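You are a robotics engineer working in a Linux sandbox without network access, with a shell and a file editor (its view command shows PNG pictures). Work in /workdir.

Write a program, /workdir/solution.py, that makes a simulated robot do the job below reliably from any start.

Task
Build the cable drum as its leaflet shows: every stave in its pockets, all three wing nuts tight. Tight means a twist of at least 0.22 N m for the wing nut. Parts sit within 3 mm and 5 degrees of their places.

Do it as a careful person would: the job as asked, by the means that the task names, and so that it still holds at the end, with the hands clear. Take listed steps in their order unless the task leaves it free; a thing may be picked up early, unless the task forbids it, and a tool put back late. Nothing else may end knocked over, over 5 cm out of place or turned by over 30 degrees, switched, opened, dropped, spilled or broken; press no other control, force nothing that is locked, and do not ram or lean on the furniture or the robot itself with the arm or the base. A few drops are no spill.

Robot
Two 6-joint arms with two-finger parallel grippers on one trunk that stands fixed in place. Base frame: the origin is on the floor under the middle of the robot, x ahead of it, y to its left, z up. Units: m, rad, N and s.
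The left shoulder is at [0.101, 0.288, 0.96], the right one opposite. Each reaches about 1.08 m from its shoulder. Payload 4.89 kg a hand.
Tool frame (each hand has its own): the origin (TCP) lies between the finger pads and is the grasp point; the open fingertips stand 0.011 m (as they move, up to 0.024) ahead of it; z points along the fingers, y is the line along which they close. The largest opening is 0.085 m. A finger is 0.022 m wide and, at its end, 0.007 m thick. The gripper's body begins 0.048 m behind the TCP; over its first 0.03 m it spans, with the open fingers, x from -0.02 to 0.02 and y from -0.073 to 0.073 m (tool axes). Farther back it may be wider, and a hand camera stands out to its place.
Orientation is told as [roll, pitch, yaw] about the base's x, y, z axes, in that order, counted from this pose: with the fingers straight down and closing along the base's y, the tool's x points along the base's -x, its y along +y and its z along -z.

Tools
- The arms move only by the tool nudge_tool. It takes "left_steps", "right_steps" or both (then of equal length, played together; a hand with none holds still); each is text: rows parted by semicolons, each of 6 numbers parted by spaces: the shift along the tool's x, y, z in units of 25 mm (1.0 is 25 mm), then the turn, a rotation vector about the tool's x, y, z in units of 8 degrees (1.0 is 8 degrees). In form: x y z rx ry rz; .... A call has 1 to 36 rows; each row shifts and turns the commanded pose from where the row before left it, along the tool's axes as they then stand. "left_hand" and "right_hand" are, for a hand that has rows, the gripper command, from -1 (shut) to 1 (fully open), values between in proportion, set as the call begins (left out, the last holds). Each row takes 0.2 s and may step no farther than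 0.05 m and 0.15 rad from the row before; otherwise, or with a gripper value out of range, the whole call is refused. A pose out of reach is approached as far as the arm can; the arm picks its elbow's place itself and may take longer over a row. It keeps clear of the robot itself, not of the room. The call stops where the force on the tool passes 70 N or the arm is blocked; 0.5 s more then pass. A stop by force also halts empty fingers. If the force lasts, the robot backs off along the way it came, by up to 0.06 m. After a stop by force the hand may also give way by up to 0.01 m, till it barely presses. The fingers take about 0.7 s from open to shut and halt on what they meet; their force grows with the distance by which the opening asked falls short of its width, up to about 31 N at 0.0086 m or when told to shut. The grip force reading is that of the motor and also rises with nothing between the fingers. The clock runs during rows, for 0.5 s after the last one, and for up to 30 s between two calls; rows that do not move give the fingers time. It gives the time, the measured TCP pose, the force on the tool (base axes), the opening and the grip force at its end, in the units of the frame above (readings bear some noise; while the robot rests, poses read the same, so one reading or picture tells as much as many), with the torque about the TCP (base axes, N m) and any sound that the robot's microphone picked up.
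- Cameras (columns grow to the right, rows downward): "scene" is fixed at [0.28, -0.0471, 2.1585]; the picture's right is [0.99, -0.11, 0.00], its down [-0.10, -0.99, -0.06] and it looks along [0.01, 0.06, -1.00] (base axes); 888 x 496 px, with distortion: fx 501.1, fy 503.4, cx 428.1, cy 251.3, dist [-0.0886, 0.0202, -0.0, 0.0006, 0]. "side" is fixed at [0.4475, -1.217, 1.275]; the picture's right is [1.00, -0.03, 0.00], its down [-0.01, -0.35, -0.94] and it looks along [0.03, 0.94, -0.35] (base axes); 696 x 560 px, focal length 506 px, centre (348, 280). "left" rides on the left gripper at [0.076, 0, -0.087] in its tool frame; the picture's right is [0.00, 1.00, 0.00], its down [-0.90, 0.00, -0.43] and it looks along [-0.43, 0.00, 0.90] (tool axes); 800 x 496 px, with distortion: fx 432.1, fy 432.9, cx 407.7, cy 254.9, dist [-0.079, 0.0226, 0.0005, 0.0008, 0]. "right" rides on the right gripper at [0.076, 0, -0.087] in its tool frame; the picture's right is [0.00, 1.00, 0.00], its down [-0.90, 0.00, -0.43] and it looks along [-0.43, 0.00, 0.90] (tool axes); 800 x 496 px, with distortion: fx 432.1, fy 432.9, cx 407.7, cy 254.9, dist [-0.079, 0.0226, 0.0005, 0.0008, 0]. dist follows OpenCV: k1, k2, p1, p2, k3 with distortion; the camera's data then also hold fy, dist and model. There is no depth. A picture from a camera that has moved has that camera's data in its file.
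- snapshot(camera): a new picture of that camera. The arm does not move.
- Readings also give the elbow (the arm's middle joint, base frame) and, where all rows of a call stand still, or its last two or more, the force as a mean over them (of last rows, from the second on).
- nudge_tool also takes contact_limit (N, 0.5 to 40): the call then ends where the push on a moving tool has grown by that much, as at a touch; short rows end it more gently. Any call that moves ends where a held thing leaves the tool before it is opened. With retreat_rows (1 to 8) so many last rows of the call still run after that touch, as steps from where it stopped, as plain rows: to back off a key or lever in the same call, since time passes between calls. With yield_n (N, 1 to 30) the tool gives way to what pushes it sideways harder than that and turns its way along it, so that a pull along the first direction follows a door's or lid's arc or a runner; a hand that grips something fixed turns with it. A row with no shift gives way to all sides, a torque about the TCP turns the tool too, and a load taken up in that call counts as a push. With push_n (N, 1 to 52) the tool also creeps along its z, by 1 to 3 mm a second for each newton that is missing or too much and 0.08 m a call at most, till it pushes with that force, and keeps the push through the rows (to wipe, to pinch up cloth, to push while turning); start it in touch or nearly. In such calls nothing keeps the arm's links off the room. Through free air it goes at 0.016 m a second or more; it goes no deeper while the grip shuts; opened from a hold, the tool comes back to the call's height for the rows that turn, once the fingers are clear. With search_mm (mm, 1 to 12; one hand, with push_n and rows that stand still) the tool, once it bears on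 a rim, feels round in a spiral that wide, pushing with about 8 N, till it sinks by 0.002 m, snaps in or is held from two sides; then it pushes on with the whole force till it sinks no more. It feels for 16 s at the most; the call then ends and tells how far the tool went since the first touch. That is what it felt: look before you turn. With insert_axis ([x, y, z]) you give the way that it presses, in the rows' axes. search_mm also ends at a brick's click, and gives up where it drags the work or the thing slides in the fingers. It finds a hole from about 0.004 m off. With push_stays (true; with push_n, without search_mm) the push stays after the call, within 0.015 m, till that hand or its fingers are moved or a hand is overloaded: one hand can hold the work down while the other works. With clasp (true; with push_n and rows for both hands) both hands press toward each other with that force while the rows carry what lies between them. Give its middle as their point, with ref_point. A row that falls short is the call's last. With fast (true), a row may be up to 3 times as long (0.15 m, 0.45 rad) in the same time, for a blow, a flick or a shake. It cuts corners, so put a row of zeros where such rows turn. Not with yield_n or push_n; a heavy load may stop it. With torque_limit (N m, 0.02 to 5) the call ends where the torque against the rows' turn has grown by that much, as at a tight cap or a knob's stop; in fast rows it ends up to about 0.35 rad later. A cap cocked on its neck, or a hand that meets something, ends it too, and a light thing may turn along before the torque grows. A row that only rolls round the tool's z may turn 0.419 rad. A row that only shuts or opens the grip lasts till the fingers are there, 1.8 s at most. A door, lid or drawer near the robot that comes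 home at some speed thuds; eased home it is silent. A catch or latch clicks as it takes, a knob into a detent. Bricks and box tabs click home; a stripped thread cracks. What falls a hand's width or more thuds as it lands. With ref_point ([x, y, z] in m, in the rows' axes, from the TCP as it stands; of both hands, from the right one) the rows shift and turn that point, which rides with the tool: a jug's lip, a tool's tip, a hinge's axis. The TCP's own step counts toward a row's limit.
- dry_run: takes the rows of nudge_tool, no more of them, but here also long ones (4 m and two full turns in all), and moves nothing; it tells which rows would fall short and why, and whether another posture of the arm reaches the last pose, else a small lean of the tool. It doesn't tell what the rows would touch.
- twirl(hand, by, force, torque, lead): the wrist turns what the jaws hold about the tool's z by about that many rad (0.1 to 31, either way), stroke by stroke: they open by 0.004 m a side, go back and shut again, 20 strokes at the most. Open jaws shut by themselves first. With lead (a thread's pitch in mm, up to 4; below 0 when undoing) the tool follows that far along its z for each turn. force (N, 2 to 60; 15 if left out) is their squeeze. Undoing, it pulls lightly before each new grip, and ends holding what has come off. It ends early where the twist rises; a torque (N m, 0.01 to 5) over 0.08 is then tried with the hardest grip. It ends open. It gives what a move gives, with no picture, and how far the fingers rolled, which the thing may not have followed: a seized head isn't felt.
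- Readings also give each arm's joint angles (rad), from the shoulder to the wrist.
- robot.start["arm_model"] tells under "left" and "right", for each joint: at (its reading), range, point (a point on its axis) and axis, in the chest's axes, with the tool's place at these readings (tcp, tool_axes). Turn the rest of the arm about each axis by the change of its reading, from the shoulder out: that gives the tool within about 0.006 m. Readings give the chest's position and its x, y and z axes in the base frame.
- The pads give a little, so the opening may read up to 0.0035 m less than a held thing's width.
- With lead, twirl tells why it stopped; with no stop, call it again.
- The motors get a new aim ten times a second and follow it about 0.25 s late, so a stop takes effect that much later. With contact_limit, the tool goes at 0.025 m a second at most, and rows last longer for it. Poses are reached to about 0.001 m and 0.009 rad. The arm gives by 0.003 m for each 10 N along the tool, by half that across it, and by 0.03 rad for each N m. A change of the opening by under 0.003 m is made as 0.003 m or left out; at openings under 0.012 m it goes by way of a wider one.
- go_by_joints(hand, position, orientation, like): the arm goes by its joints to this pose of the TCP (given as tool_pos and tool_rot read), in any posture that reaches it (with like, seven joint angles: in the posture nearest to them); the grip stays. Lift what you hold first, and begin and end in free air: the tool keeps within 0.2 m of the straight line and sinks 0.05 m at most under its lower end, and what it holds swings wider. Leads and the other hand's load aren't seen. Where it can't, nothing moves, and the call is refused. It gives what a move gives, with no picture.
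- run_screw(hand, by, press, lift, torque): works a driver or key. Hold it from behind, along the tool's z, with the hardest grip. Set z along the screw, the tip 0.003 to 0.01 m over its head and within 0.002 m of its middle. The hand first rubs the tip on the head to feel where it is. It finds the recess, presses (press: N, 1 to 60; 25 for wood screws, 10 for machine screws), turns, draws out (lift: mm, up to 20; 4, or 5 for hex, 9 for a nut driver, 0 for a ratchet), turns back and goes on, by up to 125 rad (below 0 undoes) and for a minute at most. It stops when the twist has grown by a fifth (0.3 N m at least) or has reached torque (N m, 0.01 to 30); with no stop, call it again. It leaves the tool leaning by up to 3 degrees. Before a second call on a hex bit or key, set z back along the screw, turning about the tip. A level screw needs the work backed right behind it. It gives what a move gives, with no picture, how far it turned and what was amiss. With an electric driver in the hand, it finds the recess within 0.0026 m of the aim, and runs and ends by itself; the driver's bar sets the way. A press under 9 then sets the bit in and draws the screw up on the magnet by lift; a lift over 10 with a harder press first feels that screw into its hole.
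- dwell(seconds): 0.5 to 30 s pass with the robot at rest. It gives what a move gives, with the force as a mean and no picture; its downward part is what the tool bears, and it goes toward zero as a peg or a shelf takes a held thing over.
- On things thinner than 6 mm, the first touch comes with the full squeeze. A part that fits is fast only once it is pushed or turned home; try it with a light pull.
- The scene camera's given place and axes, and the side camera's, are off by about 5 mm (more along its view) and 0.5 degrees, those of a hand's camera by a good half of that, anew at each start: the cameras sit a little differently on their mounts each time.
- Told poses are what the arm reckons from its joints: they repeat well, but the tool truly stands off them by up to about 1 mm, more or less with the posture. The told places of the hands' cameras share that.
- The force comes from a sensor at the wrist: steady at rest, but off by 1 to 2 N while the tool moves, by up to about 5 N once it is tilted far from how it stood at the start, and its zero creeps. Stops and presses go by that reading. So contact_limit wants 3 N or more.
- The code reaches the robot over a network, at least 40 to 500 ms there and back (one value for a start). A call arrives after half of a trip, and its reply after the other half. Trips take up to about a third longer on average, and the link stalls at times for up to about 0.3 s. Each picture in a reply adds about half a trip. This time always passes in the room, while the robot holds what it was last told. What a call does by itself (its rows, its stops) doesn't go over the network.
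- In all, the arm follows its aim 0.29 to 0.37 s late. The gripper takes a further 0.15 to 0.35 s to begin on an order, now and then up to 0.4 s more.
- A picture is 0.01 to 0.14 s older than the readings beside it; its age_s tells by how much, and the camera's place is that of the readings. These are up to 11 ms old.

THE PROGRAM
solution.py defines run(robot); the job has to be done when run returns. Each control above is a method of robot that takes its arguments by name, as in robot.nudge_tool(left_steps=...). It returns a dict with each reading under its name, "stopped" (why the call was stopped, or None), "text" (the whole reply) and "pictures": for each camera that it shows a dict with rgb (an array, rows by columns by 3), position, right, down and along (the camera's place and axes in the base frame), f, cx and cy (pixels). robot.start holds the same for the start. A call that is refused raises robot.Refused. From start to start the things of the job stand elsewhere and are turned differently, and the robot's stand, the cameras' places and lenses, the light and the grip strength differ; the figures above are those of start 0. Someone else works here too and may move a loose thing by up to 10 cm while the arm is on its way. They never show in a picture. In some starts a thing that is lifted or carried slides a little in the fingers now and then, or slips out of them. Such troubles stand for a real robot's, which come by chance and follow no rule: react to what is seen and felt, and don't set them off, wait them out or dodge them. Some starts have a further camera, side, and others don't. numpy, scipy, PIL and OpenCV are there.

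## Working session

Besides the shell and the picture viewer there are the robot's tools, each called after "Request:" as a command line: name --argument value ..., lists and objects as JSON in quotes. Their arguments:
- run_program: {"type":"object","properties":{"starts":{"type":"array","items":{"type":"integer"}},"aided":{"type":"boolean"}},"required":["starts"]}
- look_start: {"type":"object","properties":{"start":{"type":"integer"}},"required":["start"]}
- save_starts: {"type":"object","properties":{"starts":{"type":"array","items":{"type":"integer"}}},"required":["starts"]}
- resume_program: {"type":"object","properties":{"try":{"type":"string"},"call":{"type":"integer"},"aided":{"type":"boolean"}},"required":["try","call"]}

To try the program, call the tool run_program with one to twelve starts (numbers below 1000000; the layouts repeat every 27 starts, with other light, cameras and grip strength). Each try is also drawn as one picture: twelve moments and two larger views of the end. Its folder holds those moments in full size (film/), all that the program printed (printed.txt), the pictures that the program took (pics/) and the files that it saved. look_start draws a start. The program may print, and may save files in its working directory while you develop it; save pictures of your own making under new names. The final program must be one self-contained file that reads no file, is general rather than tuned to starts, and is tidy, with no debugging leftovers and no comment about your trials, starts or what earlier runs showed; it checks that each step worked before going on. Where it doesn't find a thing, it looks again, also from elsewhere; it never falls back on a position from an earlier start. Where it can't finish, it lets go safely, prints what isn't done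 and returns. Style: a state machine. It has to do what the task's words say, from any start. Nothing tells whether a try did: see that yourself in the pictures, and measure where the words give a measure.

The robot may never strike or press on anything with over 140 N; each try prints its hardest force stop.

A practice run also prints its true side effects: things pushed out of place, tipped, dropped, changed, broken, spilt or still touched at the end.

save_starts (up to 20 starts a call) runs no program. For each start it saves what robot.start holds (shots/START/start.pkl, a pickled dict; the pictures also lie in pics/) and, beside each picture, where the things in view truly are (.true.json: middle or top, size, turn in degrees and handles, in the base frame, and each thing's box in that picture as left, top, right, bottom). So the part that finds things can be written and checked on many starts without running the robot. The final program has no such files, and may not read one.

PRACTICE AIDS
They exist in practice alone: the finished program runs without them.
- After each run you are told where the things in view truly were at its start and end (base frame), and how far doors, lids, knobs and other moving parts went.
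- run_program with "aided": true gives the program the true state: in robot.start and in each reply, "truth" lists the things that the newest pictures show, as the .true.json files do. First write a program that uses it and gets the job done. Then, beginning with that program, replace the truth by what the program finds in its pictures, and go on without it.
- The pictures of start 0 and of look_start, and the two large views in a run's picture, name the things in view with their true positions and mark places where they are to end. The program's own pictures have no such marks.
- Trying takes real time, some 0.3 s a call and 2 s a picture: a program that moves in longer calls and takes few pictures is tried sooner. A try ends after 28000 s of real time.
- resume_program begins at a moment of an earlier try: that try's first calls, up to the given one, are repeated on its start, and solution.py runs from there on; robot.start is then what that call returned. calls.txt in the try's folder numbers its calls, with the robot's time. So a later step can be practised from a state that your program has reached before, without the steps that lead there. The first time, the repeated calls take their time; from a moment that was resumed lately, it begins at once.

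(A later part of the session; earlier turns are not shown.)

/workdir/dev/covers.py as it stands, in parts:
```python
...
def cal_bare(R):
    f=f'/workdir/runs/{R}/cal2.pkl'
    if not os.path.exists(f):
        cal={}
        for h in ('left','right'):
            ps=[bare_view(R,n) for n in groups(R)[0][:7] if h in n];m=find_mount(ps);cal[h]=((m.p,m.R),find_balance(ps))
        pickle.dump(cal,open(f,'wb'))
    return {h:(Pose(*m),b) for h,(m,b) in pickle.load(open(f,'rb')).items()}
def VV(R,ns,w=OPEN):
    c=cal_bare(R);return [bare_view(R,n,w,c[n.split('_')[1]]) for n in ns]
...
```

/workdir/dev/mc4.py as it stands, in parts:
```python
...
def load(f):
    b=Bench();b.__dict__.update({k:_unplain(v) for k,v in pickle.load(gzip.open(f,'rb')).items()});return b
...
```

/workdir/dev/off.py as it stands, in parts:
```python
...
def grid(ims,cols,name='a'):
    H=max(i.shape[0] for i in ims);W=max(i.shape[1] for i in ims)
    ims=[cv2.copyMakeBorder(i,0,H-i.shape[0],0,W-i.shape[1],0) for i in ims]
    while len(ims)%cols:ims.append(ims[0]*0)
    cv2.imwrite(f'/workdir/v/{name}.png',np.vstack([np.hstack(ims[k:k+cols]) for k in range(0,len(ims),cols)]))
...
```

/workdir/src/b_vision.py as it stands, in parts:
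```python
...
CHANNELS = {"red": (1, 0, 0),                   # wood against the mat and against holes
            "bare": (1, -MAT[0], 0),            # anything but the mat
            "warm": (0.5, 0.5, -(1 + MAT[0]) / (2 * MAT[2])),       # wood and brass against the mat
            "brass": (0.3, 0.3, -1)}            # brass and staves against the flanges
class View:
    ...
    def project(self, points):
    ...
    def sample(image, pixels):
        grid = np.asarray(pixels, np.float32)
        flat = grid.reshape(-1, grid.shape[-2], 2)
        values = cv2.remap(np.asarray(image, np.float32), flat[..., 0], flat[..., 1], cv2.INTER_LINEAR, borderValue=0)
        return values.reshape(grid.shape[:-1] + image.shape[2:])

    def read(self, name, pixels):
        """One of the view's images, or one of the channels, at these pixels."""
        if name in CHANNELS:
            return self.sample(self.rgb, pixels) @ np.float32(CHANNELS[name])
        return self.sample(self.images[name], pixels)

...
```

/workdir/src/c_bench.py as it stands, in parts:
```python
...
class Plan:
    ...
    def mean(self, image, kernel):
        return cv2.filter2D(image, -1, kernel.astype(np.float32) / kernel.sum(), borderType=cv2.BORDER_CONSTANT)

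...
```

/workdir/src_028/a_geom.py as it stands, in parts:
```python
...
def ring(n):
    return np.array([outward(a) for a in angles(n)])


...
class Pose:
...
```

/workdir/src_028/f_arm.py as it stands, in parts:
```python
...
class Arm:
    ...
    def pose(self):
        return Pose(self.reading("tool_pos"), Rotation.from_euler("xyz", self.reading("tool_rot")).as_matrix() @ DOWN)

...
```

```bash
cd /workdir; cat src/d_world.py; cat dev/covers.py
```

```text
# ---------------------------------------------------------------- what is known of the bench
class Bench:
    """Where the things are and how far the work has come."""

    def __init__(self):
        self.z, self.z_felt = None, False
        self.base = self.cover = self.rack = None
        self.cover_home = None
        self.loose = []                     # staves, washers and nuts that are not built in yet
        self.table = self.clutter = None    # maps: the bench top, and the heights of things unknown
        self.fixtures = None                # map: the bulky things that stood there from the beginning
        self.failed_grasps = []
        self.filled = set()                 # pockets with a stave
        self.covered = False
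        self.washered, self.nutted, self.snug, self.tight = set(), set(), set(), set()      # bolts

    def pocket(self, index):
        return self.base.pose @ POCKETS[index]

    def on_bolt(self, index, height=0.0):
        """A pose on a bolt's axis, so high over the top flange."""
        return self.base.pose @ Pose(BOLTS[index] + EZ * (COVER_H + height))

    def spare(self, *kinds):
        return [part for part in self.loose if part.kind in kinds]

    def missing(self, kind):
        built, needed = {"stave": (self.filled, POCKETS), "washer": (self.washered, BOLTS), "nut": (self.nutted, BOLTS)}[kind]
        return len(needed) - len(built) - len(self.spare(kind))

    def seated(self):
        return [Part("stave", self.pocket(i)) for i in self.filled]

    def fastened(self):
        return [Part("washer", self.on_bolt(i)) for i in self.washered] + [Part("nut", self.on_bolt(i, WASHER_T)) for i in self.nutted]

    def parts(self):
        return [p for p in (self.base, self.cover, self.rack) if p] + self.seated() + self.fastened() + self.loose

    def racked(self, part):
        return part.pose.lean < 0.02 and min(np.linalg.norm(self.rack.pose(slot.p) - part.middle) for slot in SLOTS) < 0.004

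    @property
    def cover_in_the_way(self):
        return not self.covered and apart(self.cover.middle, self.base.middle) < 2 * FLANGE_R - 0.01

    def height_for(self, hang=0.0):
        """How high the TCP travels, with so much hanging under it."""
        top = max(self.z + FLANGE_T + BOLT_H, *(part.corners[:, 2].max() for part in self.loose + [self.cover]))
        return top + 0.015 + max(hang, 0.05)

    @property
    def progress(self):
        return self.covered + sum(map(len, (self.filled, self.washered, self.nutted, self.snug, self.tight)))

    def with_drum_at(self, pose):
        """The bench as it would be with the drum there."""
        other = copy.copy(self)
        other.base = Part("base", pose)
        other.cover = Part("cover", pose.raised(COVER_H)) if self.covered else self.cover
        return other

    def next_pocket(self):
        """The staves go in side by side, beginning on the robot's right."""
        litter, mouth = PLAN.heights(solids_of(self.loose)), box((-0.02, 0, 0.02), (-0.005, 0.005), (0,))
        vacant = [i for i in range(len(POCKETS)) if i not in self.filled and not litter[PLAN.index(self.pocket(i)(mouth))].any()]
        if not vacant:
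            raise Trouble("the pockets are blocked")
        return min(vacant, key=lambda i: ((i - 1) % len(POCKETS) not in self.filled, self.pocket(i).p[1]))

    # ------------------------------------------------------------ surveys
    def update(self, views):
        self.update_flanges(views)
        self.update_rack([v.behind(solids_of([self.base, self.cover] + self.seated())) for v in views])
        self.loose = []
        if self.covered:
            self.update_bolts(views)
        elif not self.cover_in_the_way:
            self.update_staves(views)
        self.update_maps(views)
        self.update_small_parts(views)
        self.update_maps(views)

    def update_flanges(self, views):
        cover = find_cover(views)
        if cover is None:
            raise Trouble("the top flange is not in sight")
        if self.covered and cover.lean < 0.04 and abs(cover.p[2] - self.on_bolt(0).p[2]) < 0.005:
            self.move_drum(cover)
            return
        self.covered = False
        cover = fit(views, COVER, cover, (0.003, 0.003, 0.003, 0.02, 0.02, 0.03), (3, 2)).pose
        self.cover = Part("cover", Pose(cover.p, rz(cover.yaw)) if cover.lean < 0.025 else cover)
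        self.cover_home = self.cover_home or self.cover.pose
        if self.base and self.cover_in_the_way:
            return
        views = [v.behind(solids_of([self.cover])) for v in views]
        base = find_base(views)
        if base is None:
            raise Trouble("the base flange is not in sight")
        if not self.z_felt:
            self.z = base.p[2] - FLANGE_T
        if self.filled and apart(base.p, self.base.middle) < 0.006:
            self.refit_bolts(views)
        else:
            self.base, self.filled = Part("base", base.at_height(self.z + FLANGE_T)), set()
            self.refit_base(views, least=0.2)

    def update_rack(self, views):
        rack = find_rack(views, self.z, self.rack and self.rack.pose.at_height(self.z))
        if rack is None and self.rack is None:
            raise Trouble("the stave rack is not in sight")
        self.rack = Part("rack", rack or self.rack.pose)

    def update_staves(self, views):
        """Only a stave that stands straight in its pocket counts as set; one that leans there is loose."""
        search = StaveSearch([v.behind(solids_of([self.base])[1:], 1) for v in views], [solids_of([p])[0] for p in (self.base, self.cover)])
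        poses = {i: search.standing_in(self.pocket(i), deg(12.5)) for i in range(len(POCKETS))}
        self.filled = {i for i, pose in poses.items() if pose and pose.lean < 0.01}
        self.loose += [Part("stave", pose) for i, pose in poses.items() if pose and i not in self.filled]
        self.loose += [Part("stave", pose) for pose in (search.standing_in(self.rack.pose @ slot, deg(9)) for slot in SLOTS) if pose]
        if self.missing("stave") > 0:
            self.update_maps(views)
            floor = np.maximum(self.z, PLAN.heights([solids_of([part])[0] for part in self.parts() if part.is_floor]))
            for part in self.seated() + self.loose:
                search.accept(part.pose)
            while self.missing("stave") > 0 and (pose := search.stray(floor, self.table & ~self.fixtures)):
                search.accept(pose)
                self.loose.append(Part("stave", pose))

    def update_bolts(self, views):
        def having(colour, height, radius):
            return {i for i in range(len(BOLTS)) if share(views, self.on_bolt(i, height)(ring(12) * radius), colour) > 0.4}

        self.nutted = having("is_amber", BOLT_OUT - 0.0015, 0.006)
        self.washered = having("is_grey", WASHER_T, 0.0115) | self.nutted
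        self.snug &= self.nutted
        self.tight &= self.nutted

    def update_small_parts(self, views):
        """Look on the mat, and for what is still missing on the flanges and on the rack."""
        grounds = [(None, self.z, "is_mat"), (self.cover, self.cover.middle[2], "is_wood"), (self.rack, self.z + RACK_H, "is_grey")]
        for part, z, colour in grounds + [(self.base, self.z + FLANGE_T, "is_wood")]:
            if self.missing("washer") <= 0 and self.missing("nut") <= 0:
                break
            region = PLAN.heights(solids_of([part])) > 0 if part else PLAN.room(self.table) > 0.006
            hiding = [solid for solid in solids_of(self.parts()) if solid[:, 2].max() > z + 0.003]
            for found in find_small_parts([v.behind(hiding) for v in views], region, z, colour):
                others = self.fastened() + self.spare(found.kind)
                if self.missing(found.kind) > 0 and all(apart(found.middle, p.middle) > 0.018 for p in others):
                    self.loose.append(found)

    def update_maps(self, views):
        """Whatever is on the bench and is neither mat nor a known part is taken to rise steeply from its edge."""
        solids = solids_of(self.parts())
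        mat = gather([v.behind(solids) for v in views], PLAN.points(self.z), "is_mat")[0] > 0.45
        known = mat | (PLAN.grown(PLAN.heights(solids), 0.006) > 0)
        _, labels = cv2.connectedComponents((PLAN.room(known) > 0.012).astype(np.uint8))
        top = PLAN.grown((labels == labels[PLAN.index(self.base.middle)]).astype(np.uint8), 0.012)
        self.table = cv2.fillConvexPoly(np.zeros_like(top), cv2.convexHull(cv2.findNonZero(top)), 1) > 0
        unknown = ~known & (PLAN.room(self.table) > 0.01)
        unknown &= PLAN.grown((PLAN.room(unknown) > 0.005).astype(np.uint8), 0.008) > 0
        self.clutter = unknown * (self.z + np.minimum(0.01 + 2 * PLAN.room(~known), 0.28)).astype(np.float32)
        if self.fixtures is None:
            self.fixtures = unknown & (PLAN.grown((PLAN.room(unknown) > 0.035).astype(np.uint8), 0.06) > 0)

    # ------------------------------------------------------------ close looks
    def move_drum(self, pose):
        """Follow the drum to where it is seen, keeping the numbers of its bolts and pockets."""
        turn = wrap(pose.yaw - self.base.pose.yaw, deg(120))
        self.base.pose = Pose([*pose.p[:2], self.z + FLANGE_T], self.base.pose.R @ rz(turn))
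        if self.covered:
            self.cover.pose = self.base.pose.raised(COVER_H)

    def refit_base(self, views, hiding=(), least=0.3):
        views = [v.behind(solids_of([self.base])[1:] + solids_of(self.seated() + list(hiding))) for v in views]
        found = fit(views, BASE, self.base.pose, (0.004, 0.004, 0.001, 0, 0, 0.05), (9, 5, 2))
        if found.support < least or found.count < 40:
            raise Trouble("the base flange is not where it was")
        self.move_drum(found.pose)

    def refit_bolts(self, views):
        """Follow the base by the tips of its bolts, which no stave hides."""
        guesses = around(self.base.pose, (0, 0.006, 0.001), (1, 0.006, 0.001), (5, deg(7), deg(1)))
        found = fit(views, BOLT_ENDS, best_guess(views, BOLT_ENDS, guesses, 0.001), ON_PLANE, (3, 2))
        if found.support < 0.3 or found.count < 20:
            raise Trouble("the bolts are not where they were")
        self.move_drum(found.pose)

    def refit_drum(self, view):
        """Follow the closed drum by its top flange."""
        found = fit([view.behind(solids_of(self.fastened()))], COVER, self.cover.pose, (0.004, 0.004, 0.002, 0.005, 0.005, 0.01), (9, 5, 2))
        if found.support < 0.3 or found.count < 15 or abs(found.pose.p[2] - self.cover.middle[2]) > 0.004:
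            raise Trouble("the top flange does not sit on the drum")
        self.move_drum(found.pose)

    def refit(self, part, view):
        """Find a loose part or the top flange again in a close picture."""
        eye, frame = view.camera.p, Pose(part.middle)
        views = [view.behind([solid for solid in solids_of(p for p in self.parts() if p is not part)
                              if solid[:, 2].max() > frame.p[2] and np.linalg.norm(solid.mean(0) - eye) < np.linalg.norm(frame.p - eye)])]
        shape = {"stave": STAVE, "nut": NUT, "washer": WASHER, "cover": COVER}[part.kind]
        guess = best_guess(views, shape, around(part.pose, (0, 0.007, 0.001), (1, 0.007, 0.001), frame=frame), 0.001)
        slack = (0.004, 0.004, 0.001 * (part.kind == "stave" and not self.racked(part)), 0, 0, 0.05 * (part.kind != "washer"))
        found = best_fit(track(views, shape, start, slack, frame) for start in (guess, part.pose))
        spot = np.array([*frame.p[:2], part.corners[:, 2].min()])
        if part.kind == "nut":
            other = fit_nut(views, spot)
            found = other if other.count * other.support > 1.1 * found.count * found.support else found
        elif part.kind == "washer" and not part.upright:
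            found = fit_washer_on_edge(views, spot)
        if found.support < (0.35 if part.kind == "nut" else 0.45) or found.count < 10:
            raise Trouble(f"the {part.kind} is not where it was")
        return found.pose

    def find_bolt(self, index, view):
        """Where a bolt's axis meets the top flange, from a close picture of its end or of its washer."""
        shape = WASHER if index in self.washered else BOLT_END
        guess = best_guess([view], shape, around(self.on_bolt(index), (0, 0.006, 0.0005), (1, 0.006, 0.0005)), 0.0007)
        found = track([view], shape, guess, (0.002, 0.002, 0, 0, 0, 0))
        if found.support < 0.25:
            raise Trouble("the bolt is not where it was")
        return found.pose

    def find_nut(self, index, view):
        """The pose of the nut on a bolt."""
        guesses = around(self.on_bolt(index, WASHER_T + 0.003), (0, 0.005, 0.001), (1, 0.005, 0.001), (2, 0.004, 0.002))
        turns = [best_guess([view], NUT, [g.spun(a) for g in guesses], 0.001) for a in angles(36)[:18]]
        found = best_fit(fit([view], NUT, t, (0.001, 0.001, 0.003, 0, 0, 0.1), (4,)) for t in turns)
        found = track([view], NUT, found.pose, (0.001, 0.001, 0.002, 0, 0, 0.1))
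        if found.support < 0.45:
            raise Trouble("no nut is seen on the bolt")
        return found.pose
exec(open('/workdir/dev/off.py').read())
def allnames(R): return [os.path.basename(f)[:-4] for f in sorted(glob.glob(f'/workdir/runs/{R}/pics/*.png'),key=lambda f:int(os.path.basename(f).split('_')[0])) if not os.path.basename(f).startswith('000')]
def camz(R,n): return json.load(open(f'/workdir/runs/{R}/pics/{n}.json'))['position'][2]
def groups(R):
    out=[[]]
    for n in allnames(R):
        if camz(R,n)>1.1 : out[-1].append(n)
        elif out[-1]: out.append([])
    return [g[:8] for g in out if len(g)>=7]
def cal_bare(R):
    f=f'/workdir/runs/{R}/cal2.pkl'
    if not os.path.exists(f):
        cal={}
        for h in ('left','right'):
            ps=[bare_view(R,n) for n in groups(R)[0][:7] if h in n];m=find_mount(ps);cal[h]=((m.p,m.R),find_balance(ps))
        pickle.dump(cal,open(f,'wb'))
    return {h:(Pose(*m),b) for h,(m,b) in pickle.load(open(f,'rb')).items()}
def VV(R,ns,w=OPEN):
    c=cal_bare(R);return [bare_view(R,n,w,c[n.split('_')[1]]) for n in ns]
RUNS=sorted(os.path.basename(d) for d in glob.glob('/workdir/runs/02[68]_start*'))
if __name__=='__main__':
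    out=[]
    for R in RUNS[int(sys.argv[1])::2]:
        for g in groups(R):
            c=find_cover(VV(R,g));out.append((R,g,c and (c.p,c.R)));print(R,g[0],c and show(c),flush=True)
    pickle.dump(out,open(f'/tmp/covers{sys.argv[1]}.pkl','wb'))
```

```bash
cd /workdir; cat src/g_job.py
```

```text
# ---------------------------------------------------------------- the job
class State(Enum):
    SURVEY = auto()
    CHOOSE = auto()
    MOVE_BASE = auto()
    SIGHT_BOLTS = auto()
    PUSH = auto()
    PICK = auto()
    STAGE = auto()
    SET_STAVE = auto()
    SET_COVER = auto()
    SET_WASHER = auto()
    START_NUT = auto()
    RUN_NUT = auto()
    TIGHTEN_NUT = auto()
    INSPECT = auto()
    RECOVER = auto()
    LEAVE = auto()
    REPORT = auto()
    END = auto()


BEGINS = {Transfer: State.PICK, Drag: State.MOVE_BASE, Push: State.PUSH}
BUILDS = {"stave": State.SET_STAVE, "cover": State.SET_COVER, "washer": State.SET_WASHER, "nut": State.START_NUT}
PARK = {side: Pose(flip @ (0.48, -0.42, 1.06), DOWN) for side, flip in MIRROR.items()}
# Where the hands look from, round by round: x, y, z, then heading and tilt in degrees.
ROUNDS = [{"right": [(0.68, -0.14, 1.08, 0, 0), (0.8, -0.2, 1.08, 0, 8), (0.68, -0.4, 1.08, 0, 0)],
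           "left": [(0.68, 0.4, 1.08, 0, 0), (0.86, 0.36, 1.08, 0, 8), (0.82, 0.12, 1.08, 0, 15), (0.68, 0.12, 1.08, 0, 0)]},
          {"right": [(0.74, -0.46, 1.06, 20, 5), (0.86, -0.3, 1.06, 20, 15), (0.8, -0.06, 1.06, 10, 18), (0.64, -0.24, 1.06, 0, 0)],
           "left": [(0.74, 0.46, 1.06, -20, 5), (0.92, 0.3, 1.06, 0, 22), (0.76, 0.02, 1.06, -10, 10), (0.62, 0.24, 1.06, 0, 0)]},
          {"right": [(0.94, -0.36, 1.02, 150, -20), (0.9, -0.08, 1.02, 150, -20)],
           "left": [(0.96, 0.42, 1.02, -150, -20), (0.88, 0.26, 1.02, -150, -22), (0.86, 0.06, 1.02, -150, -22)]}]
SNUG, TIGHT = 0.15, 0.3         # N m; the task asks for 0.22
LAST_ROLL = ROLL_LIMIT - 0.2
PATIENCE, TROUBLE_COST, SEARCH_COST = 400, 10, 70       # steps without progress; what a trouble and a search count for


class Job:
    def __init__(self, robot):
        readings = dict(robot.start)
        self.arms = {side: Arm(robot, side, readings) for side in MIRROR}
        self.bench = Bench()
        self.plan = None
        self.surveys = self.searches = self.progress = self.effort = 0
        self.done = False

    def step(self, state):
        """Run one state and give the next."""
        try:
            following = getattr(self, state.name.lower())()
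        except Exception as trouble:
            print(f"{state.name}: {trouble}")
            self.effort += TROUBLE_COST
            following = State.REPORT if state is State.LEAVE else State.RECOVER
        self.effort += 1
        if self.bench.progress > self.progress:
            self.progress, self.effort, self.bench.failed_grasps = self.bench.progress, 0, []
        given_up = self.effort > PATIENCE and state in (State.RECOVER, State.CHOOSE)
        return State.LEAVE if given_up else following

    # ------------------------------------------------------------ shared actions
    def travel(self, arm, goal, opening=None):
        hang = 0.0
        if arm.load:
            corners = arm.load.held(np.concatenate(PIECES[arm.load.kind]))
            hang = -min((corners @ pose.R[2]).min() for pose in [arm.pose] + arm.line(arm.pose, goal, 1))
        arm.travel(goal, self.bench.height_for(hang) if self.bench.base else PARK[arm.side].p[2], opening)

    def park(self, arm):
        if apart(arm.pose.p, PARK[arm.side].p) > 0.06:
            self.travel(arm, PARK[arm.side])

    def use(self, side):
        """This arm, with the other one out of its way."""
        for arm in self.arms.values():
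            if arm.side != side:
                self.park(arm)
        return self.arms[side]

    def use_nearest(self, point):
        return self.use(min(MIRROR, key=lambda side: apart(self.arms[side].pose.p, point)))

    def look_from(self, vantages):
        views = []
        for side in vantages:
            arm, shots = self.use(side), []
            for x, y, z, yaw, tilt in vantages[side]:
                self.travel(arm, drawn_in(side, Pose((x, y, z), facing(deg(yaw), deg(tilt)))), OPEN)
                shots.append(arm.shoot())
            if arm.mount is None:
                arm.calibrate([shot[0] for shot in shots])
            views += map(arm.view, shots)
        return views

    def look_at_drum(self, arm):
        self.travel(arm, Pose(self.bench.base.middle + EX * 0.01, DOWN).at_height(self.bench.height_for()), OPEN)
        return arm.look()

    def feel_bench(self):
        """Touch the mat with the fingertips to learn its height."""
        side = sides_by_distance(self.bench.rack.middle)[0]
        terrain = Terrain(self.bench)
        for spot in terrain.spots(side, self.bench.base.middle, 0.01):
            tool = Pose(spot + EZ * fingertip(0.02), DOWN)
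            if terrain.admits(side, tool, 0.02, MARGINS[0]):
                arm = self.use(side)
                self.travel(arm, tool.raised(0.02), 0.02)
                touched = arm.feel(tool.raised(-0.01), 4, 0.002)
                z = arm.pose.p[2] - fingertip(arm.reading("width"))
                arm.move(hover(side, arm.pose))
                if touched and abs(z - spot[2]) < 0.006:
                    self.bench.z, self.bench.z_felt = z, True
                    return
        raise Trouble("the bench top could not be felt")

    def set_down(self, arm, goal):
        """Put the load on the bench, carrying it low where the way is free, and see that it stays so."""
        above = hover(arm.side, arm.aim(goal))
        if Terrain(self.bench).lets_pass(arm.side, arm.line(arm.pose, above, 0.01), arm.load):
            arm.move(above)
        else:
            self.travel(arm, above)
        arm.check_load(arm.look())
        arm.move(drawn_in(arm.side, arm.aim(goal).raised(0.015)), step=0.015)
        arm.feel(arm.aim(goal).raised(-0.008), 5)
        part = settled(arm.load.kind, Pose([*arm.carried.p[:2], goal.p[2]], goal.R))
        if part.kind == "cover":
            self.bench.cover = part
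        else:
            self.bench.loose.append(part)
        arm.move(arm.pose.raised(0.0005))
        arm.let_go()
        part.pose = self.bench.refit(part, arm.look())

    def feel_round(self, arm, goal, entry, force, spacing):
        """Lower the load toward its place again and again, keeping near where it sank most; yields how high it stops."""
        shifts, best, lowest = [ORIGIN, *ring(6) * spacing, *ring(12) * 2 * spacing], ORIGIN, np.inf
        for _ in range(14):
            shift = shifts.pop(np.argmin(apart(shifts, best) + 0.1 * apart(shifts, ORIGIN)))
            height = arm.touch_down(goal.moved(shift), entry, force)
            yield height
            if height < lowest - 0.0006:
                best, lowest = shift, height

    def seat(self, arm, goal, entry, force, spacing):
        """Lower the load into its place. Where it stops early, it may also have slid in the fingers."""
        for _ in range(3):
            for height in self.feel_round(arm, goal, entry, force, spacing):
                if height < -0.0035:
                    raise Trouble(f"the {arm.load.kind} finds no seat")
                if height < 0.0035:
                    return
                believed = arm.carried
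                arm.check_load(arm.look())
                if np.linalg.norm(arm.carried.p - believed.p) > 0.002:
                    break
            else:
                break
        raise Trouble(f"the {arm.load.kind} does not go into its place")

    def over_bolt(self, arm, index, spins):
        """Hold the load over a bolt in the first of these turns that the wrist allows; gives the load's pose on the top flange."""
        bench = self.bench
        over = bench.on_bolt(index, BOLT_OUT + 0.03)
        spin = next((a for a in spins if reachable(arm.side, arm.aim(over.spun(a)))), None)
        if spin is None:
            raise Trouble("the bolt is out of reach")
        self.travel(arm, arm.aim(over.spun(spin)))
        view = arm.look()
        arm.check_load(view)
        return bench.find_bolt(index, view.behind(solids_of([Part(arm.load.kind, arm.carried)]), 1)).spun(spin)

    def come_round_nut(self, index, turn, opening, tips_at):
        """Bring the fingers round the nut on a bolt, turned so to its wings, with their tips at the height that tips_at gives."""
        above = Pose(self.bench.on_bolt(index, BUSH_H + 0.025 + HOVER).p, DOWN)
        arm = self.use_nearest(above.p)
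        if np.linalg.norm(arm.pose.p - above.p) > 0.012:
            self.travel(arm, above, NUT_SPAN + 0.01)
        nut = self.bench.find_nut(index, arm.look())
        tools = [Pose(nut.p, facing(nut.yaw + turn + a)).at_height(tips_at(nut) + fingertip(opening - 0.01)) for a in angles(2)]
        tool = min(tools, key=lambda t: abs(posture(arm.side, t).roll + LAST_ROLL - np.pi / 2))
        arm.move(tool.at_height(arm.pose.p[2]), opening)
        arm.lower(tool)
        return arm, tool

    # ------------------------------------------------------------ states
    def survey(self):
        """Look all over the bench, from more places as long as a part is missing."""
        bench, views, first = self.bench, [], self.surveys % 2
        self.surveys += 1
        for vantages in (ROUNDS[first], ROUNDS[1 - first], ROUNDS[2]):
            views += self.look_from(vantages)
            bench.update(views)
            if not bench.z_felt:
                self.feel_bench()
                bench.update(views)
            if bench.cover_in_the_way or all(bench.missing(kind) <= 0 for kind in ("stave", "washer", "nut")):
                break
        return State.CHOOSE

    def choose(self):
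        """The next step in the leaflet's order."""
        bench = self.bench
        if bench.cover_in_the_way:
            side, cover, grasp, _ = self.plan_cover()
            self.plan = Transfer(side, cover, grasp, resting_place(bench, side, cover, grasp))
            return State.PICK
        site = building_site(bench) if len(bench.nutted) < len(BOLTS) else None
        if site is not None or not bench.covered:
            self.plan = plan_clearing(bench, bench.base.middle if site is None else site) or site is not None and plan_drag(bench, site)
            if self.plan:
                return BEGINS[type(self.plan)]
        if len(bench.filled) < len(POCKETS):
            return self.fetch("stave")
        if not bench.covered:
            self.plan = self.plan_cover()
            return State.SIGHT_BOLTS
        if len(bench.washered) < len(BOLTS):
            return self.fetch("washer")
        if bench.nutted - bench.snug:
            return State.RUN_NUT
        if len(bench.nutted) < len(BOLTS):
            return self.fetch("nut")
        return State.TIGHTEN_NUT if bench.snug - bench.tight else State.INSPECT

    def plan_cover(self):
        transfer = plan_pick(self.bench, [self.bench.cover], self.arms)
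        if transfer is None:
            self.bench.failed_grasps = []
            raise Trouble("no hand can get at the top flange")
        return transfer

    def fetch(self, kind):
        """Plan to pick a part of this kind, or first to bring one to where it can be picked. Staves out of the rack go first."""
        bench = self.bench
        parts = sorted(bench.spare(kind), key=lambda p: apart(p.middle, bench.base.middle))
        for group in ([p for p in parts if not bench.racked(p)], [p for p in parts if bench.racked(p)]):
            self.plan = plan_pick(bench, group, self.arms) or next(filter(None, (plan_freeing(bench, p) for p in group)), None)
            if self.plan:
                return BEGINS[type(self.plan)]
        self.plan, bench.failed_grasps = plan_room(bench, parts, self.searches), []
        self.searches += 1
        self.effort += SEARCH_COST
        if self.plan is None:
            raise Trouble(f"no {kind} is in sight and in reach")
        print(f"No {kind} is in sight and in reach; the drum is drawn aside.")
        return State.MOVE_BASE

    def move_base(self):
        """Drag the base by one of its bolts."""
        bench, (side, handle, R, site) = self.bench, self.plan
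        arm = self.use(side)
        self.travel(arm, drawn_in(side, Pose(bench.base.pose(handle), R).raised(0.07)), 0.034)
        if not bench.filled:
            bench.refit_base([arm.look()])
        arm.lower(Pose(bench.base.pose(handle), R))
        arm.grip(0)
        if not arm.holds(2 * BOLT_R):
            raise Trouble("the fingers missed the bolt")
        path = drag_path(bench.base.pose, handle, site)
        arm.play([Pose(pose(handle), R).at_height(arm.pose.p[2]) for pose in path[1:] + path[-1:]])
        if not arm.holds(2 * BOLT_R):
            raise Trouble("the base flange did not follow")
        arm.grip(0.034)
        arm.move(drawn_in(side, arm.pose.raised(0.09)))
        if bench.filled:
            bench.base.pose = path[-1]
            return State.SURVEY
        views = [arm.look()]
        bench.base.pose = best_guess(views, BASE, around(path[-1], (0, 0.021, 0.003), (1, 0.021, 0.003), (5, deg(16), deg(2))), 0.003, 60)
        bench.refit_base(views)
        return State.CHOOSE

    def push(self):
        """Slide a part along with the fingertips; a survey shows where it has come to lie."""
        side, start, end, on_top = self.plan
        arm = self.use(side)
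        self.bench.failed_grasps.append(start)
        self.effort += TROUBLE_COST
        self.travel(arm, hover(side, start), 0)
        arm.lower(start)
        if not on_top:
            arm.feel(end, 8, 0.005)
            arm.move(arm.pose.moved(unit(start.p - end.p) * 0.008))
        elif arm.feel(start.raised(-0.008), 4, 0.002):
            arm.play([pose.at_height(arm.pose.p[2] - 0.0015) for pose in [start] + arm.line(start, end, 0.005) + [end]])
        arm.rise()
        return State.SURVEY

    def sight_bolts(self):
        """The top flange will hide the bolts from the hand that carries it, so that hand looks at them first."""
        self.bench.refit_bolts([self.look_at_drum(self.use(self.plan.side))])
        return State.PICK

    def pick(self):
        """Look at the part from just above, close on it and lift it clear."""
        bench, (side, part, grasp, goal) = self.bench, self.plan
        arm, expected = self.use(side), part.pose
        bench.failed_grasps.append(grasp.tool)
        self.travel(arm, hover(side, grasp.tool), grasp.opening)
        part.pose = bench.refit(part, arm.look())
        if np.linalg.norm(part.pose.p - expected.p) > 0.006 or part.pose.angle_to(expected) > deg(12):
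            return State.CHOOSE
        tool = part.pose @ expected.inv() @ grasp.tool
        arm.lower(tool)
        if part.kind == "nut" and abs(part.roll) > 0.1 and grasp.width == NUT_SPAN:
            arm.skim(grasp.width)
        arm.grip(0)
        if not arm.holds(grasp.width, grasp.slack):
            raise Trouble(f"the fingers missed the {part.kind}")
        bench.failed_grasps.pop()
        bench.loose = [other for other in bench.loose if other is not part]
        held = tool.inv() @ part.pose
        held.p[::2] = (arm.pose.inv() @ part.pose).p[::2]       # across the pads the fingers have centred it
        arm.take_over(part.kind, held)
        arm.rise()
        return State.STAGE if goal else BUILDS[part.kind]

    def stage(self):
        """Where the top flange has lain on the drum, it may have knocked the staves."""
        self.set_down(self.arms[self.plan.side], self.plan.goal)
        return State.SURVEY if self.plan.part.kind == "cover" else State.CHOOSE

    def set_stave(self):
        """The camera looks from the side of the ring that is still open. The full ring is checked by a survey."""
        bench, arm = self.bench, self.arms[self.plan.side]
        index = bench.next_pocket()

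        def cost(flip):
            tool = arm.aim(bench.pocket(index).spun(flip))
            return abs(posture(arm.side, tool).roll) > ROLL_LIMIT - 0.15, tool.R[:, 0] @ bench.pocket(index).R[:, 0] < 0

        flip = min(angles(2), key=cost)
        self.travel(arm, drawn_in(arm.side, arm.aim(bench.pocket(index).spun(flip).at_height(bench.height_for(STAVE_L / 2)))))
        view = arm.look()
        arm.check_load(view)
        bench.refit_base([view], [Part("stave", arm.carried)])
        goal = bench.pocket(index).spun(flip)
        arm.move(arm.aim(goal.raised(0.03)), step=0.03)
        if arm.feel(arm.aim(goal.raised(0.013)), 8, 0.005):
            raise Trouble("something lies over the pocket")
        self.seat(arm, goal, 0.013, 8, 0.0015)
        bench.filled.add(index)
        arm.let_go(0.01)
        return State.CHOOSE if len(bench.filled) < len(POCKETS) else State.SURVEY

    def set_cover(self):
        bench, arm = self.bench, self.arms[self.plan.side]
        goal = min((bench.base.pose.spun(a).raised(COVER_H) for a in angles(3)), key=arm.carried.angle_to)
        entry = BOLT_OUT + FLANGE_T + 0.004
        self.travel(arm, arm.aim(goal.raised(entry + 0.012)))
        arm.check_load(arm.look())
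        self.seat(arm, goal, entry, 10, 0.0011)
        bench.covered = True
        bench.move_drum(bench.base.pose)
        arm.let_go(0.016)
        bench.refit_drum(self.look_at_drum(arm))
        return State.CHOOSE

    def set_washer(self):
        """The fingers close along the rim, clear of the bush."""
        bench, arm = self.bench, self.arms[self.plan.side]
        index = min(set(range(len(BOLTS))) - bench.washered)
        inward = heading(-BOLTS[index]) - arm.load.held.inv().yaw
        self.seat(arm, self.over_bolt(arm, index, inward + deg([0, 25, -25, 50, -50])), BOLT_OUT + 0.003, 5, 0.0015)
        bench.washered.add(index)
        arm.let_go(0.01)
        return State.CHOOSE

    def start_nut(self):
        """Feel for where the nut sinks onto the bolt's tip, and give it its first turn."""
        bench, arm = self.bench, self.arms[self.plan.side]
        index = min(set(range(len(BOLTS))) - bench.nutted)
        spins = sorted(angles(48), key=lambda a: abs(posture(arm.side, arm.aim(bench.on_bolt(index).spun(a))).roll + LAST_ROLL - 0.05))
        on_tip = self.over_bolt(arm, index, spins).raised(BOLT_OUT)
        if arm.load.held.lean > deg(7):
            raise Trouble("the nut sits askew in the fingers")
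        beside = arm.touch_down(on_tip.moved(on_tip.R[:, 0] * 0.0035), 0.003, 4)
        if abs(beside) > 0.0025 or not any(height < beside - 0.0016 for height in self.feel_round(arm, on_tip, 0.003, 4, 0.0011)):
            raise Trouble("the nut does not sink onto the bolt")
        nut = Pose(arm.carried.p, on_tip.R).raised(-0.0006)
        arm.move(arm.aim(nut))
        first = arm.roll
        way = [arm.aim(nut.spun(-a).raised(-a * PITCH / (2 * np.pi))) for a in np.arange(0.135, LAST_ROLL - first, 0.135)]
        if arm.play(way, torque_limit=0.25):
            arm.move(arm.aim(nut))
            if not arm.feel(arm.pose.raised(0.01), 6):
                raise Trouble("the nut jams on the bolt")
        bench.nutted.add(index)
        arm.let_go(0.01)
        return State.CHOOSE

    def run_nut(self):
        """Half turns by the wing tips, with the fingertips just over the bush, until the nut bears."""
        bench, opening = self.bench, NUT_SPAN + 0.01
        index = min(bench.nutted - bench.snug)
        arm, tool = self.come_round_nut(index, np.pi / 2, opening, lambda nut: bench.on_bolt(index, BUSH_H + 0.0035).p[2])
        for _ in range(16):
            bears = arm.turn(LAST_ROLL - arm.roll, 0, torque_limit=SNUG)
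            if not arm.holds(NUT_SPAN):
                raise Trouble("the fingers slipped off the wings")
            if bears:
                break
            arm.turn(-np.pi, opening)
            arm.settle(Pose(tool.p, facing(arm.pose.yaw + np.pi)), 0.0006)
        arm.let_go(0.01)
        nut = bench.find_nut(index, arm.look())
        down = nut.p[2] < bench.on_bolt(index, WASHER_T + 0.003).p[2]
        if bears and down:
            bench.snug.add(index)
        elif not bears and not down:
            print("The nut has not caught the thread.")
            bench.nutted.remove(index)
            bench.loose.append(Part("nut", nut))
        return State.CHOOSE

    def tighten_nut(self):
        """The last twist is given with the pads flat on the wings, just over the hub."""
        bench = self.bench
        index = min(bench.snug - bench.tight)
        seat = bench.on_bolt(index, WASHER_T).p[2]
        arm, _ = self.come_round_nut(index, 0, 0.018, lambda nut: max(nut.p[2], seat) + 0.0125)
        arm.grip(0)
        if not arm.holds(WING_T):
            raise Trouble("the fingers missed the wings")
        idle, tight = arm.twist, False
        arm.turn(LAST_ROLL - 0.15 - arm.roll, step=0.14, torque_limit=TIGHT - 0.03)
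        while not tight and arm.roll < LAST_ROLL and arm.holds(WING_T + 0.002, 0.006):
            arm.turn(0.12)
            tight = arm.twist - idle > TIGHT
        arm.let_go(0.014)
        if tight and bench.find_nut(index, arm.look()).p[2] > seat + 0.003:
            raise Trouble("the nut is tight before it is down")
        if tight:
            bench.tight.add(index)
        return State.CHOOSE

    def inspect(self):
        """A last look: the top flange lies on the drum, and every bolt has its washer and its nut."""
        bench = self.bench
        view = self.look_at_drum(self.use_nearest(bench.base.middle))
        bench.refit_drum(view)
        bench.update_bolts([view])
        self.done = len(bench.washered & bench.tight) == len(BOLTS)
        return State.LEAVE if self.done else State.SURVEY

    def recover(self):
        """Put down what a hand still holds and get clear; then everything is looked at anew."""
        for arm in self.arms.values():
            if arm.load and arm.regrip():
                grasp = Grasp(arm.pose, arm.load.width, arm.load.width + 0.012)
                if goal := resting_place(self.bench, arm.side, Part(arm.load.kind, arm.carried), grasp):
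                    self.set_down(arm, goal)
                else:
                    arm.lay_down(self.bench.z)
            elif arm.reading("finger_force") > 5:
                arm.let_go(0.008)
            elif self.bench.base and arm.pose.p[2] < self.bench.height_for() - 0.01:
                arm.rise()
        return State.SURVEY

    def leave(self):
        """Take both hands away, empty."""
        for arm in self.arms.values():
            if arm.load and arm.regrip():
                arm.lay_down(self.bench.z)
            self.park(arm)
        return State.REPORT

    def report(self):
        bench = self.bench
        print("The drum is built." if self.done else
              f"Not done: {9 - len(bench.filled)} staves, {1 - bench.covered} top flange, {3 - len(bench.washered)} washers "
              f"and {3 - len(bench.nutted)} nuts are not in place; {3 - len(bench.tight)} nuts are not tight.")
        return State.END


def run(robot):
    job, state = Job(robot), State.SURVEY
    while state is not State.END:
        state = job.step(state)
```

```bash
cd /workdir; cat dev/off.py; cat /tmp/cw.py; ls runs | tail -30; cat > /tmp/cg.py <<'E'
exec(open('/workdir/dev/covers.py').read().split("if __name__")[0])
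D=sorted(pickle.load(open('/tmp/covers0.pkl','rb'))+pickle.load(open('/tmp/covers1.pkl','rb')),key=lambda d:(d[0],int(d[1][0][:3])))
seen=set()
for R,g,c in D:
    if R in seen: continue
    seen.add(R)
    vs=VV(R,g);pose=Pose(*c);P=pose(np.concatenate([ring(40)*r for r in (0.04,0.06,0.11)]))
    s=''
    for v in vs:
        px=v.project(P);sh=v.sample(v.shown,px)>0.99
        if sh.mean()<0.4: continue
        rgb=v.sample(v.rgb,px)[sh]
        light=rgb.max(1)+6;w=rgb@np.float32(CHANNELS['warm'])/light
        s+=' | %3d %3d %3d w%.2f (%.2f) g%.2f'%(*np.median(rgb,0),np.median(w),np.percentile(w,10),v.read('is_grey',px)[sh].mean())
    print(R[-3:],s,flush=True)
E
OMP_NUM_THREADS=1 python3 /tmp/cg.py
```

```text
import pickle,glob,json,time,sys,os
for _f in sorted(glob.glob('/workdir/src/*.py')): exec(compile(open(_f).read(),_f,'exec'))
np.set_printoptions(precision=4,suppress=True,linewidth=200)
def toolpose(l,h): return Pose(l[h+'_tool_pos'],Rotation.from_euler('xyz',l[h+'_tool_rot']).as_matrix()@DOWN)
_M={}
def startinfo(s,h):
    if (s,h) not in _M:
        d=pickle.load(open(f'/workdir/shots/{s}/start.pkl','rb'));_M[s,h]=find_mount([d['pictures'][h]]),find_balance([d['pictures'][h]])
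    return _M[s,h]
def old(f,h,s=0):
    d=pickle.load(open('/workdir/runs/'+f+'.pkl','rb'));m,c=startinfo(s,h);v=View(d['pic'],toolpose(d['last'],h),m,d['last'][h+'_width'],c);v.width=d['last'][h+'_width'];return v
def show(p): return (p.p*1000).round(2),np.degrees(Rotation.from_matrix(p.R).as_euler('xyz')).round(2)
def overlay(v,items,crop=None,sc=2,ch=None,label=None):
    im=np.clip(v.rgb,0,255).astype(np.uint8)[:,:,::-1].copy();im=(255*(im/255.)**0.75).astype(np.uint8)
    if ch: x=v.images[ch];im=np.dstack([np.clip(x*255 if ch.startswith('is_') else x*2.5+100,0,255).astype(np.uint8)]*3)
    im[v.shown==0,2]=np.minimum(im[v.shown==0,2].astype(int)+25,255)
    im=cv2.resize(im,None,fx=sc,fy=sc,interpolation=cv2.INTER_CUBIC if sc>=1 else cv2.INTER_AREA)
    for shape,pose in items:
        e=shape.edges(v,pose)
        if len(e):
          for q in v.project(pose(e[:,0])): cv2.circle(im,tuple(np.round(((q+.5)*sc-.5)*8).astype(int)),8,(255,0,255),-1,shift=3)
    if crop is not None: x0,y0,x1,y1=[max(0,int(c*sc)) for c in crop];im=im[y0:y1,x0:x1].copy()
    if label is not None: cv2.putText(im,str(label),(3,14),0,0.5,(0,255,255),1)
    return im
def grid(ims,cols,name='a'):
    H=max(i.shape[0] for i in ims);W=max(i.shape[1] for i in ims)
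    ims=[cv2.copyMakeBorder(i,0,H-i.shape[0],0,W-i.shape[1],0) for i in ims]
    while len(ims)%cols:ims.append(ims[0]*0)
    cv2.imwrite(f'/workdir/v/{name}.png',np.vstack([np.hstack(ims[k:k+cols]) for k in range(0,len(ims),cols)]))
def readlog(run):
    out=[];f=open(f'/workdir/runs/{run}/log.pkl','rb')
    while True:
        try: out.append(pickle.load(f))
        except Exception: return out
def shots_of(run):
    log=readlog(run);rd=dict(log[0][2]);files=sorted(glob.glob(f'/workdir/runs/{run}/pics/*.png'),key=lambda f:int(os.path.basename(f).split('_')[0]))
    files=[f for f in files if not os.path.basename(f).startswith('000')];out=[]
    for i,(n,a,r) in enumerate(log[1:]):
        if n=='snapshot':
            if len(out)>=len(files):break
            h=a['camera'];out.append(dict(side=h,pic=dict(r['pictures'][h]),file=files[len(out)],tool=toolpose(rd,h),width=rd[h+'_width'],call=i+1,clock=rd['clock'],truth=r.get('truth')))
        elif n!='note': rd.update(r)
    return out
def pic_of(s): s['pic']['rgb']=cv2.imread(s['file'])[:,:,::-1];return s['pic']
def cal_of(run,S):
    f=f'/workdir/runs/{run}/cal.pkl'
    if os.path.exists(f): return {h:(Pose(*m),b) for h,(m,b) in pickle.load(open(f,'rb')).items()}
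    c={}
    for h in('left','right'):
        ps=[pic_of(s) for s in [s for s in S if s['side']==h and s['width']>0.084][:3]]
        c[h]=(find_mount(ps),find_balance(ps)) if ps else startinfo(int(run.split('start')[1]),h)
    pickle.dump({h:((m.p,m.R),b) for h,(m,b) in c.items()},open(f,'wb'));return c
def views_of(run,which=None):
    S=shots_of(run);c=cal_of(run,S);vs=[]
    for k,s in enumerate(S):
        if which is not None and not(which(s) if callable(which) else s['call'] in which):continue
        v=View(pic_of(s),s['tool'],c[s['side']][0],s['width'],c[s['side']][1]);v.__dict__.update({k:s[k] for k in('side','tool','width','call','clock','truth')});vs.append(v)
    return vs
def truth_of(s):
    T={}
    for f in glob.glob(f'/workdir/shots/{s%27}/pics/*.true.json'):
        d=json.load(open(f));d=d if isinstance(d,list) else d.get('things',d)
        for t in d: T[t['name'],tuple(t['centre'])]=t
    return list(T.values())
import gzip
_h=open('/workdir/dev/harness.py').read();exec(_h[_h.index('def _plain'):_h.index('def save_job')])
def bench_at(run,call):
    k=max(c for c in (int(f.split('_')[-1][:-3]) for f in glob.glob(f'/workdir/runs/{run}/state_*.gz')) if c<=call)
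    b=Bench();b.__dict__.update({k:_unplain(v) for k,v in pickle.load(gzip.open(f'/workdir/runs/{run}/state_{k}.gz','rb'))['bench'].items()});return b
def true_of(v,name): return [t for t in v.truth or [] if name in t['name']]

def bare_view(run,name,width=OPEN,cal=None):
    j=json.load(open(f'/workdir/runs/{run}/pics/{name}.json'));j['rgb']=cv2.imread(f'/workdir/runs/{run}/pics/{name}.png')[:,:,::-1]
    if cal is None: return j
    tool=Pose(j['position'],np.array([j['right'],j['down'],j['along']]).T)@CAMERA.inv()
    return View(j,tool,cal[0],width,cal[1])
exec(open('/workdir/dev/covers.py').read().split("if __name__")[0])
D=sorted(pickle.load(open('/tmp/covers0.pkl','rb'))+pickle.load(open('/tmp/covers1.pkl','rb')),key=lambda d:(d[0],int(d[1][0][:3])))
seen=set();ims=[]
for R,g,c in D:
    if R in seen: continue
    seen.add(R);vs=VV(R,g[:7]);pose=Pose(*c);out=[]
    dy=0.1 if R.endswith('146') else 0
    base=find_base([v.behind(solids_of([Part('cover',pose)])) for v in vs])
    pts={'cover':np.concatenate([pose(ring(40)*r) for r in (0.035,0.065,0.08,0.11)]),'base':np.concatenate([base(ring(40)*r) for r in (0.03,0.095,0.11)]),
         'stave':np.array([[x,y+dy+d,z] for x in (0.82,0.875,0.93) for y in (0.163,0.235,0.307) for d in (-0.012,0,0.012) for z in (0.845,0.83,0.815)])}
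    for side in ('right','left'):
      for k,P in pts.items():
        r=[];sat=[]
        for v,n in zip(vs,g):
            if side not in n: continue
            px=v.project(P);sh=(v.sample(v.shown,px)>0.99)&(v.read('is_warm',px)>0.99);rgb=v.sample(v.rgb,px)[sh];r+=list(rgb[:,2]/(rgb[:,0]+1))
        out.append(f'{side[0]}{k[0]} '+('%.2f %.2f %.2f'%tuple(np.percentile(r,[10,50,90])) if len(r)>20 else '              '))
    print(R[-3:],' | '.join(out),flush=True)
    if R[-3:] in('135','143','140'):
        for v in (vs[0],vs[6]): ims+=[overlay(v,[],sc=0.5),overlay(v,[],sc=0.5,ch='is_amber')]
grid(ims,4)
023_start120
023_start121
023_start122
023_start123
024_start124
024_start125
024_start126
025_start104
026_start127
026_start128
026_start129
026_start130
026_start131
026_start132
026_start133
026_start134
027_start131
028_start135
028_start136
028_start137
028_start138
028_start139
028_start140
028_start141
028_start142
028_start143
028_start144
028_start145
028_start146
holds.pkl
127  | 235 209 159 w0.27 (0.25) g0.00 | 246 220 166 w0.27 (0.24) g0.00 | 246 215 155 w0.31 (0.28) g0.00
128  | 194 169 129 w0.27 (0.26) g0.00 | 201 174 133 w0.28 (0.26) g0.00 | 186 159 114 w0.32 (0.29) g0.00
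129  | 235 210 161 w0.27 (0.25) g0.02 | 209 188 142 w0.27 (0.25) g0.00 | 242 211 154 w0.31 (0.29) g0.00
130  | 190 167 127 w0.28 (0.26) g0.00 | 184 160 120 w0.28 (0.26) g0.00 | 172 147 104 w0.32 (0.30) g0.00
131  | 210 186 142 w0.27 (0.26) g0.00 | 197 174 131 w0.28 (0.26) g0.00 | 203 176 125 w0.32 (0.30) g0.00
132  | 202 181 139 w0.26 (0.25) g0.00 | 224 202 153 w0.27 (0.24) g0.00 | 218 190 137 w0.31 (0.29) g0.00
133  | 196 172 130 w0.28 (0.26) g0.00 | 187 163 122 w0.28 (0.26) g0.00 | 174 149 106 w0.32 (0.30) g0.00
134  | 182 158 121 w0.27 (0.26) g0.00 | 182 158 120 w0.28 (0.26) g0.00 | 180 154 110 w0.32 (0.30) g0.00
135  | 218 204 158 w0.25 (0.21) g0.03 | 223 225 174 w0.23 (0.17) g0.30 | 223 212 156 w0.28 (0.24) g0.02
136  | 178 154 117 w0.27 (0.26) g0.00 | 180 156 118 w0.28 (0.26) g0.00 | 174 148 105 w0.32 (0.30) g0.00
137  | 202 176 135 w0.27 (0.26) g0.00 | 186 162 122 w0.28 (0.26) g0.00 | 186 159 113 w0.32 (0.30) g0.00
138  | 233 211 162 w0.26 (0.23) g0.00 | 235 212 163 w0.27 (0.23) g0.00 | 199 175 127 w0.30 (0.28) g0.00
139  | 207 182 139 w0.27 (0.25) g0.01 | 216 190 145 w0.27 (0.26) g0.00 | 208 179 129 w0.31 (0.29) g0.00
140  | 230 209 161 w0.26 (0.24) g0.02 | 222 200 153 w0.26 (0.25) g0.00 | 236 213 155 w0.30 (0.27) g0.00
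141  | 207 182 139 w0.27 (0.25) g0.00 | 202 177 133 w0.28 (0.26) g0.00 | 202 175 124 w0.32 (0.30) g0.00
142  | 207 181 139 w0.27 (0.25) g0.01 | 206 180 138 w0.27 (0.26) g0.00 | 189 163 117 w0.31 (0.29) g0.00
143  | 212 199 157 w0.24 (0.20) g0.09 | 210 196 154 w0.24 (0.20) g0.08 | 206 186 138 w0.29 (0.25) g0.00
144  | 174 151 114 w0.28 (0.26) g0.00 | 184 159 120 w0.28 (0.26) g0.00 | 177 151 107 w0.32 (0.30) g0.00
145  | 245 240 184 w0.24 (0.19) g0.15 | 240 217 166 w0.26 (0.23) g0.00 | 234 207 151 w0.30 (0.28) g0.00
146  | 232 203 151 w0.29 (0.26) g0.00 | 214 187 137 w0.30 (0.27) g0.00 | 217 187 133 w0.32 (0.30) g0.00 | 207 182 143 w0.25 (0.25) g0.04
```

```bash
cd /workdir; cat > /tmp/ch.py <<'E'
exec(open('/workdir/dev/covers.py').read().split("if __name__")[0])
D=sorted(pickle.load(open('/tmp/covers0.pkl','rb'))+pickle.load(open('/tmp/covers1.pkl','rb')),key=lambda d:(d[0],int(d[1][0][:3])))
seen=set();ims=[]
for R,g,c in D:
    if R in seen or R[-3:] not in ('135','143','145','140','144'): continue
    seen.add(R)
    vs=VV(R,g);pose=Pose(*c)
    v=vs[1]
    raw=cv2.imread(f'/workdir/runs/{R}/pics/{g[1]}.png')[:,:,::-1]
    light = cv2.GaussianBlur(v.rgb.max(2), (0, 0), 0.8) + 6
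    warm=cv2.GaussianBlur(v.rgb @ np.float32(CHANNELS['warm']), (0, 0), 0.8) / light
    w=cv2.applyColorMap(np.clip(warm*255/0.35,0,255).astype(np.uint8),cv2.COLORMAP_JET)
    m=cv2.applyColorMap(np.clip((raw.max(2).astype(float)-155)*2.55,0,255).astype(np.uint8),cv2.COLORMAP_JET)
    ims+=[cv2.resize(i,None,fx=0.6,fy=0.6,interpolation=cv2.INTER_AREA) for i in (raw[:,:,::-1].copy(),w,m)]
    P=pose(np.concatenate([ring(80)*r for r in (0.04,0.06,0.08,0.11)]));px=v.project(P);sh=v.sample(v.shown,px)>0.99
    mx=v.sample(raw.max(2),px)[sh];ww=v.sample(warm,px)[sh]
    print(R,cal_bare(R)['right'][1],[(lo,np.percentile(ww[(mx>=lo)&(mx<lo+10)],[5,50]).round(2).tolist()) for lo in range(200,260,10) if ((mx>=lo)&(mx<lo+10)).sum()>8])
grid(ims,3)
E
OMP_NUM_THREADS=1 python3 /tmp/ch.py
```

```text
028_start135 [0.8789 1.     1.0615] [(250, [0.15, 0.23])]
028_start140 [0.9301 1.     1.053 ] [(220, [0.27, 0.29]), (230, [0.26, 0.27]), (240, [0.24, 0.26]), (250, [0.23, 0.24])]
028_start143 [0.9502 1.     1.0136] [(210, [0.23, 0.26]), (220, [0.19, 0.23])]
028_start144 [0.9856 1.     0.9901] [(200, [0.25, 0.26])]
028_start145 [0.9654 1.     0.9992] [(230, [0.27, 0.28]), (240, [0.25, 0.27]), (250, [0.22, 0.25])]
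```

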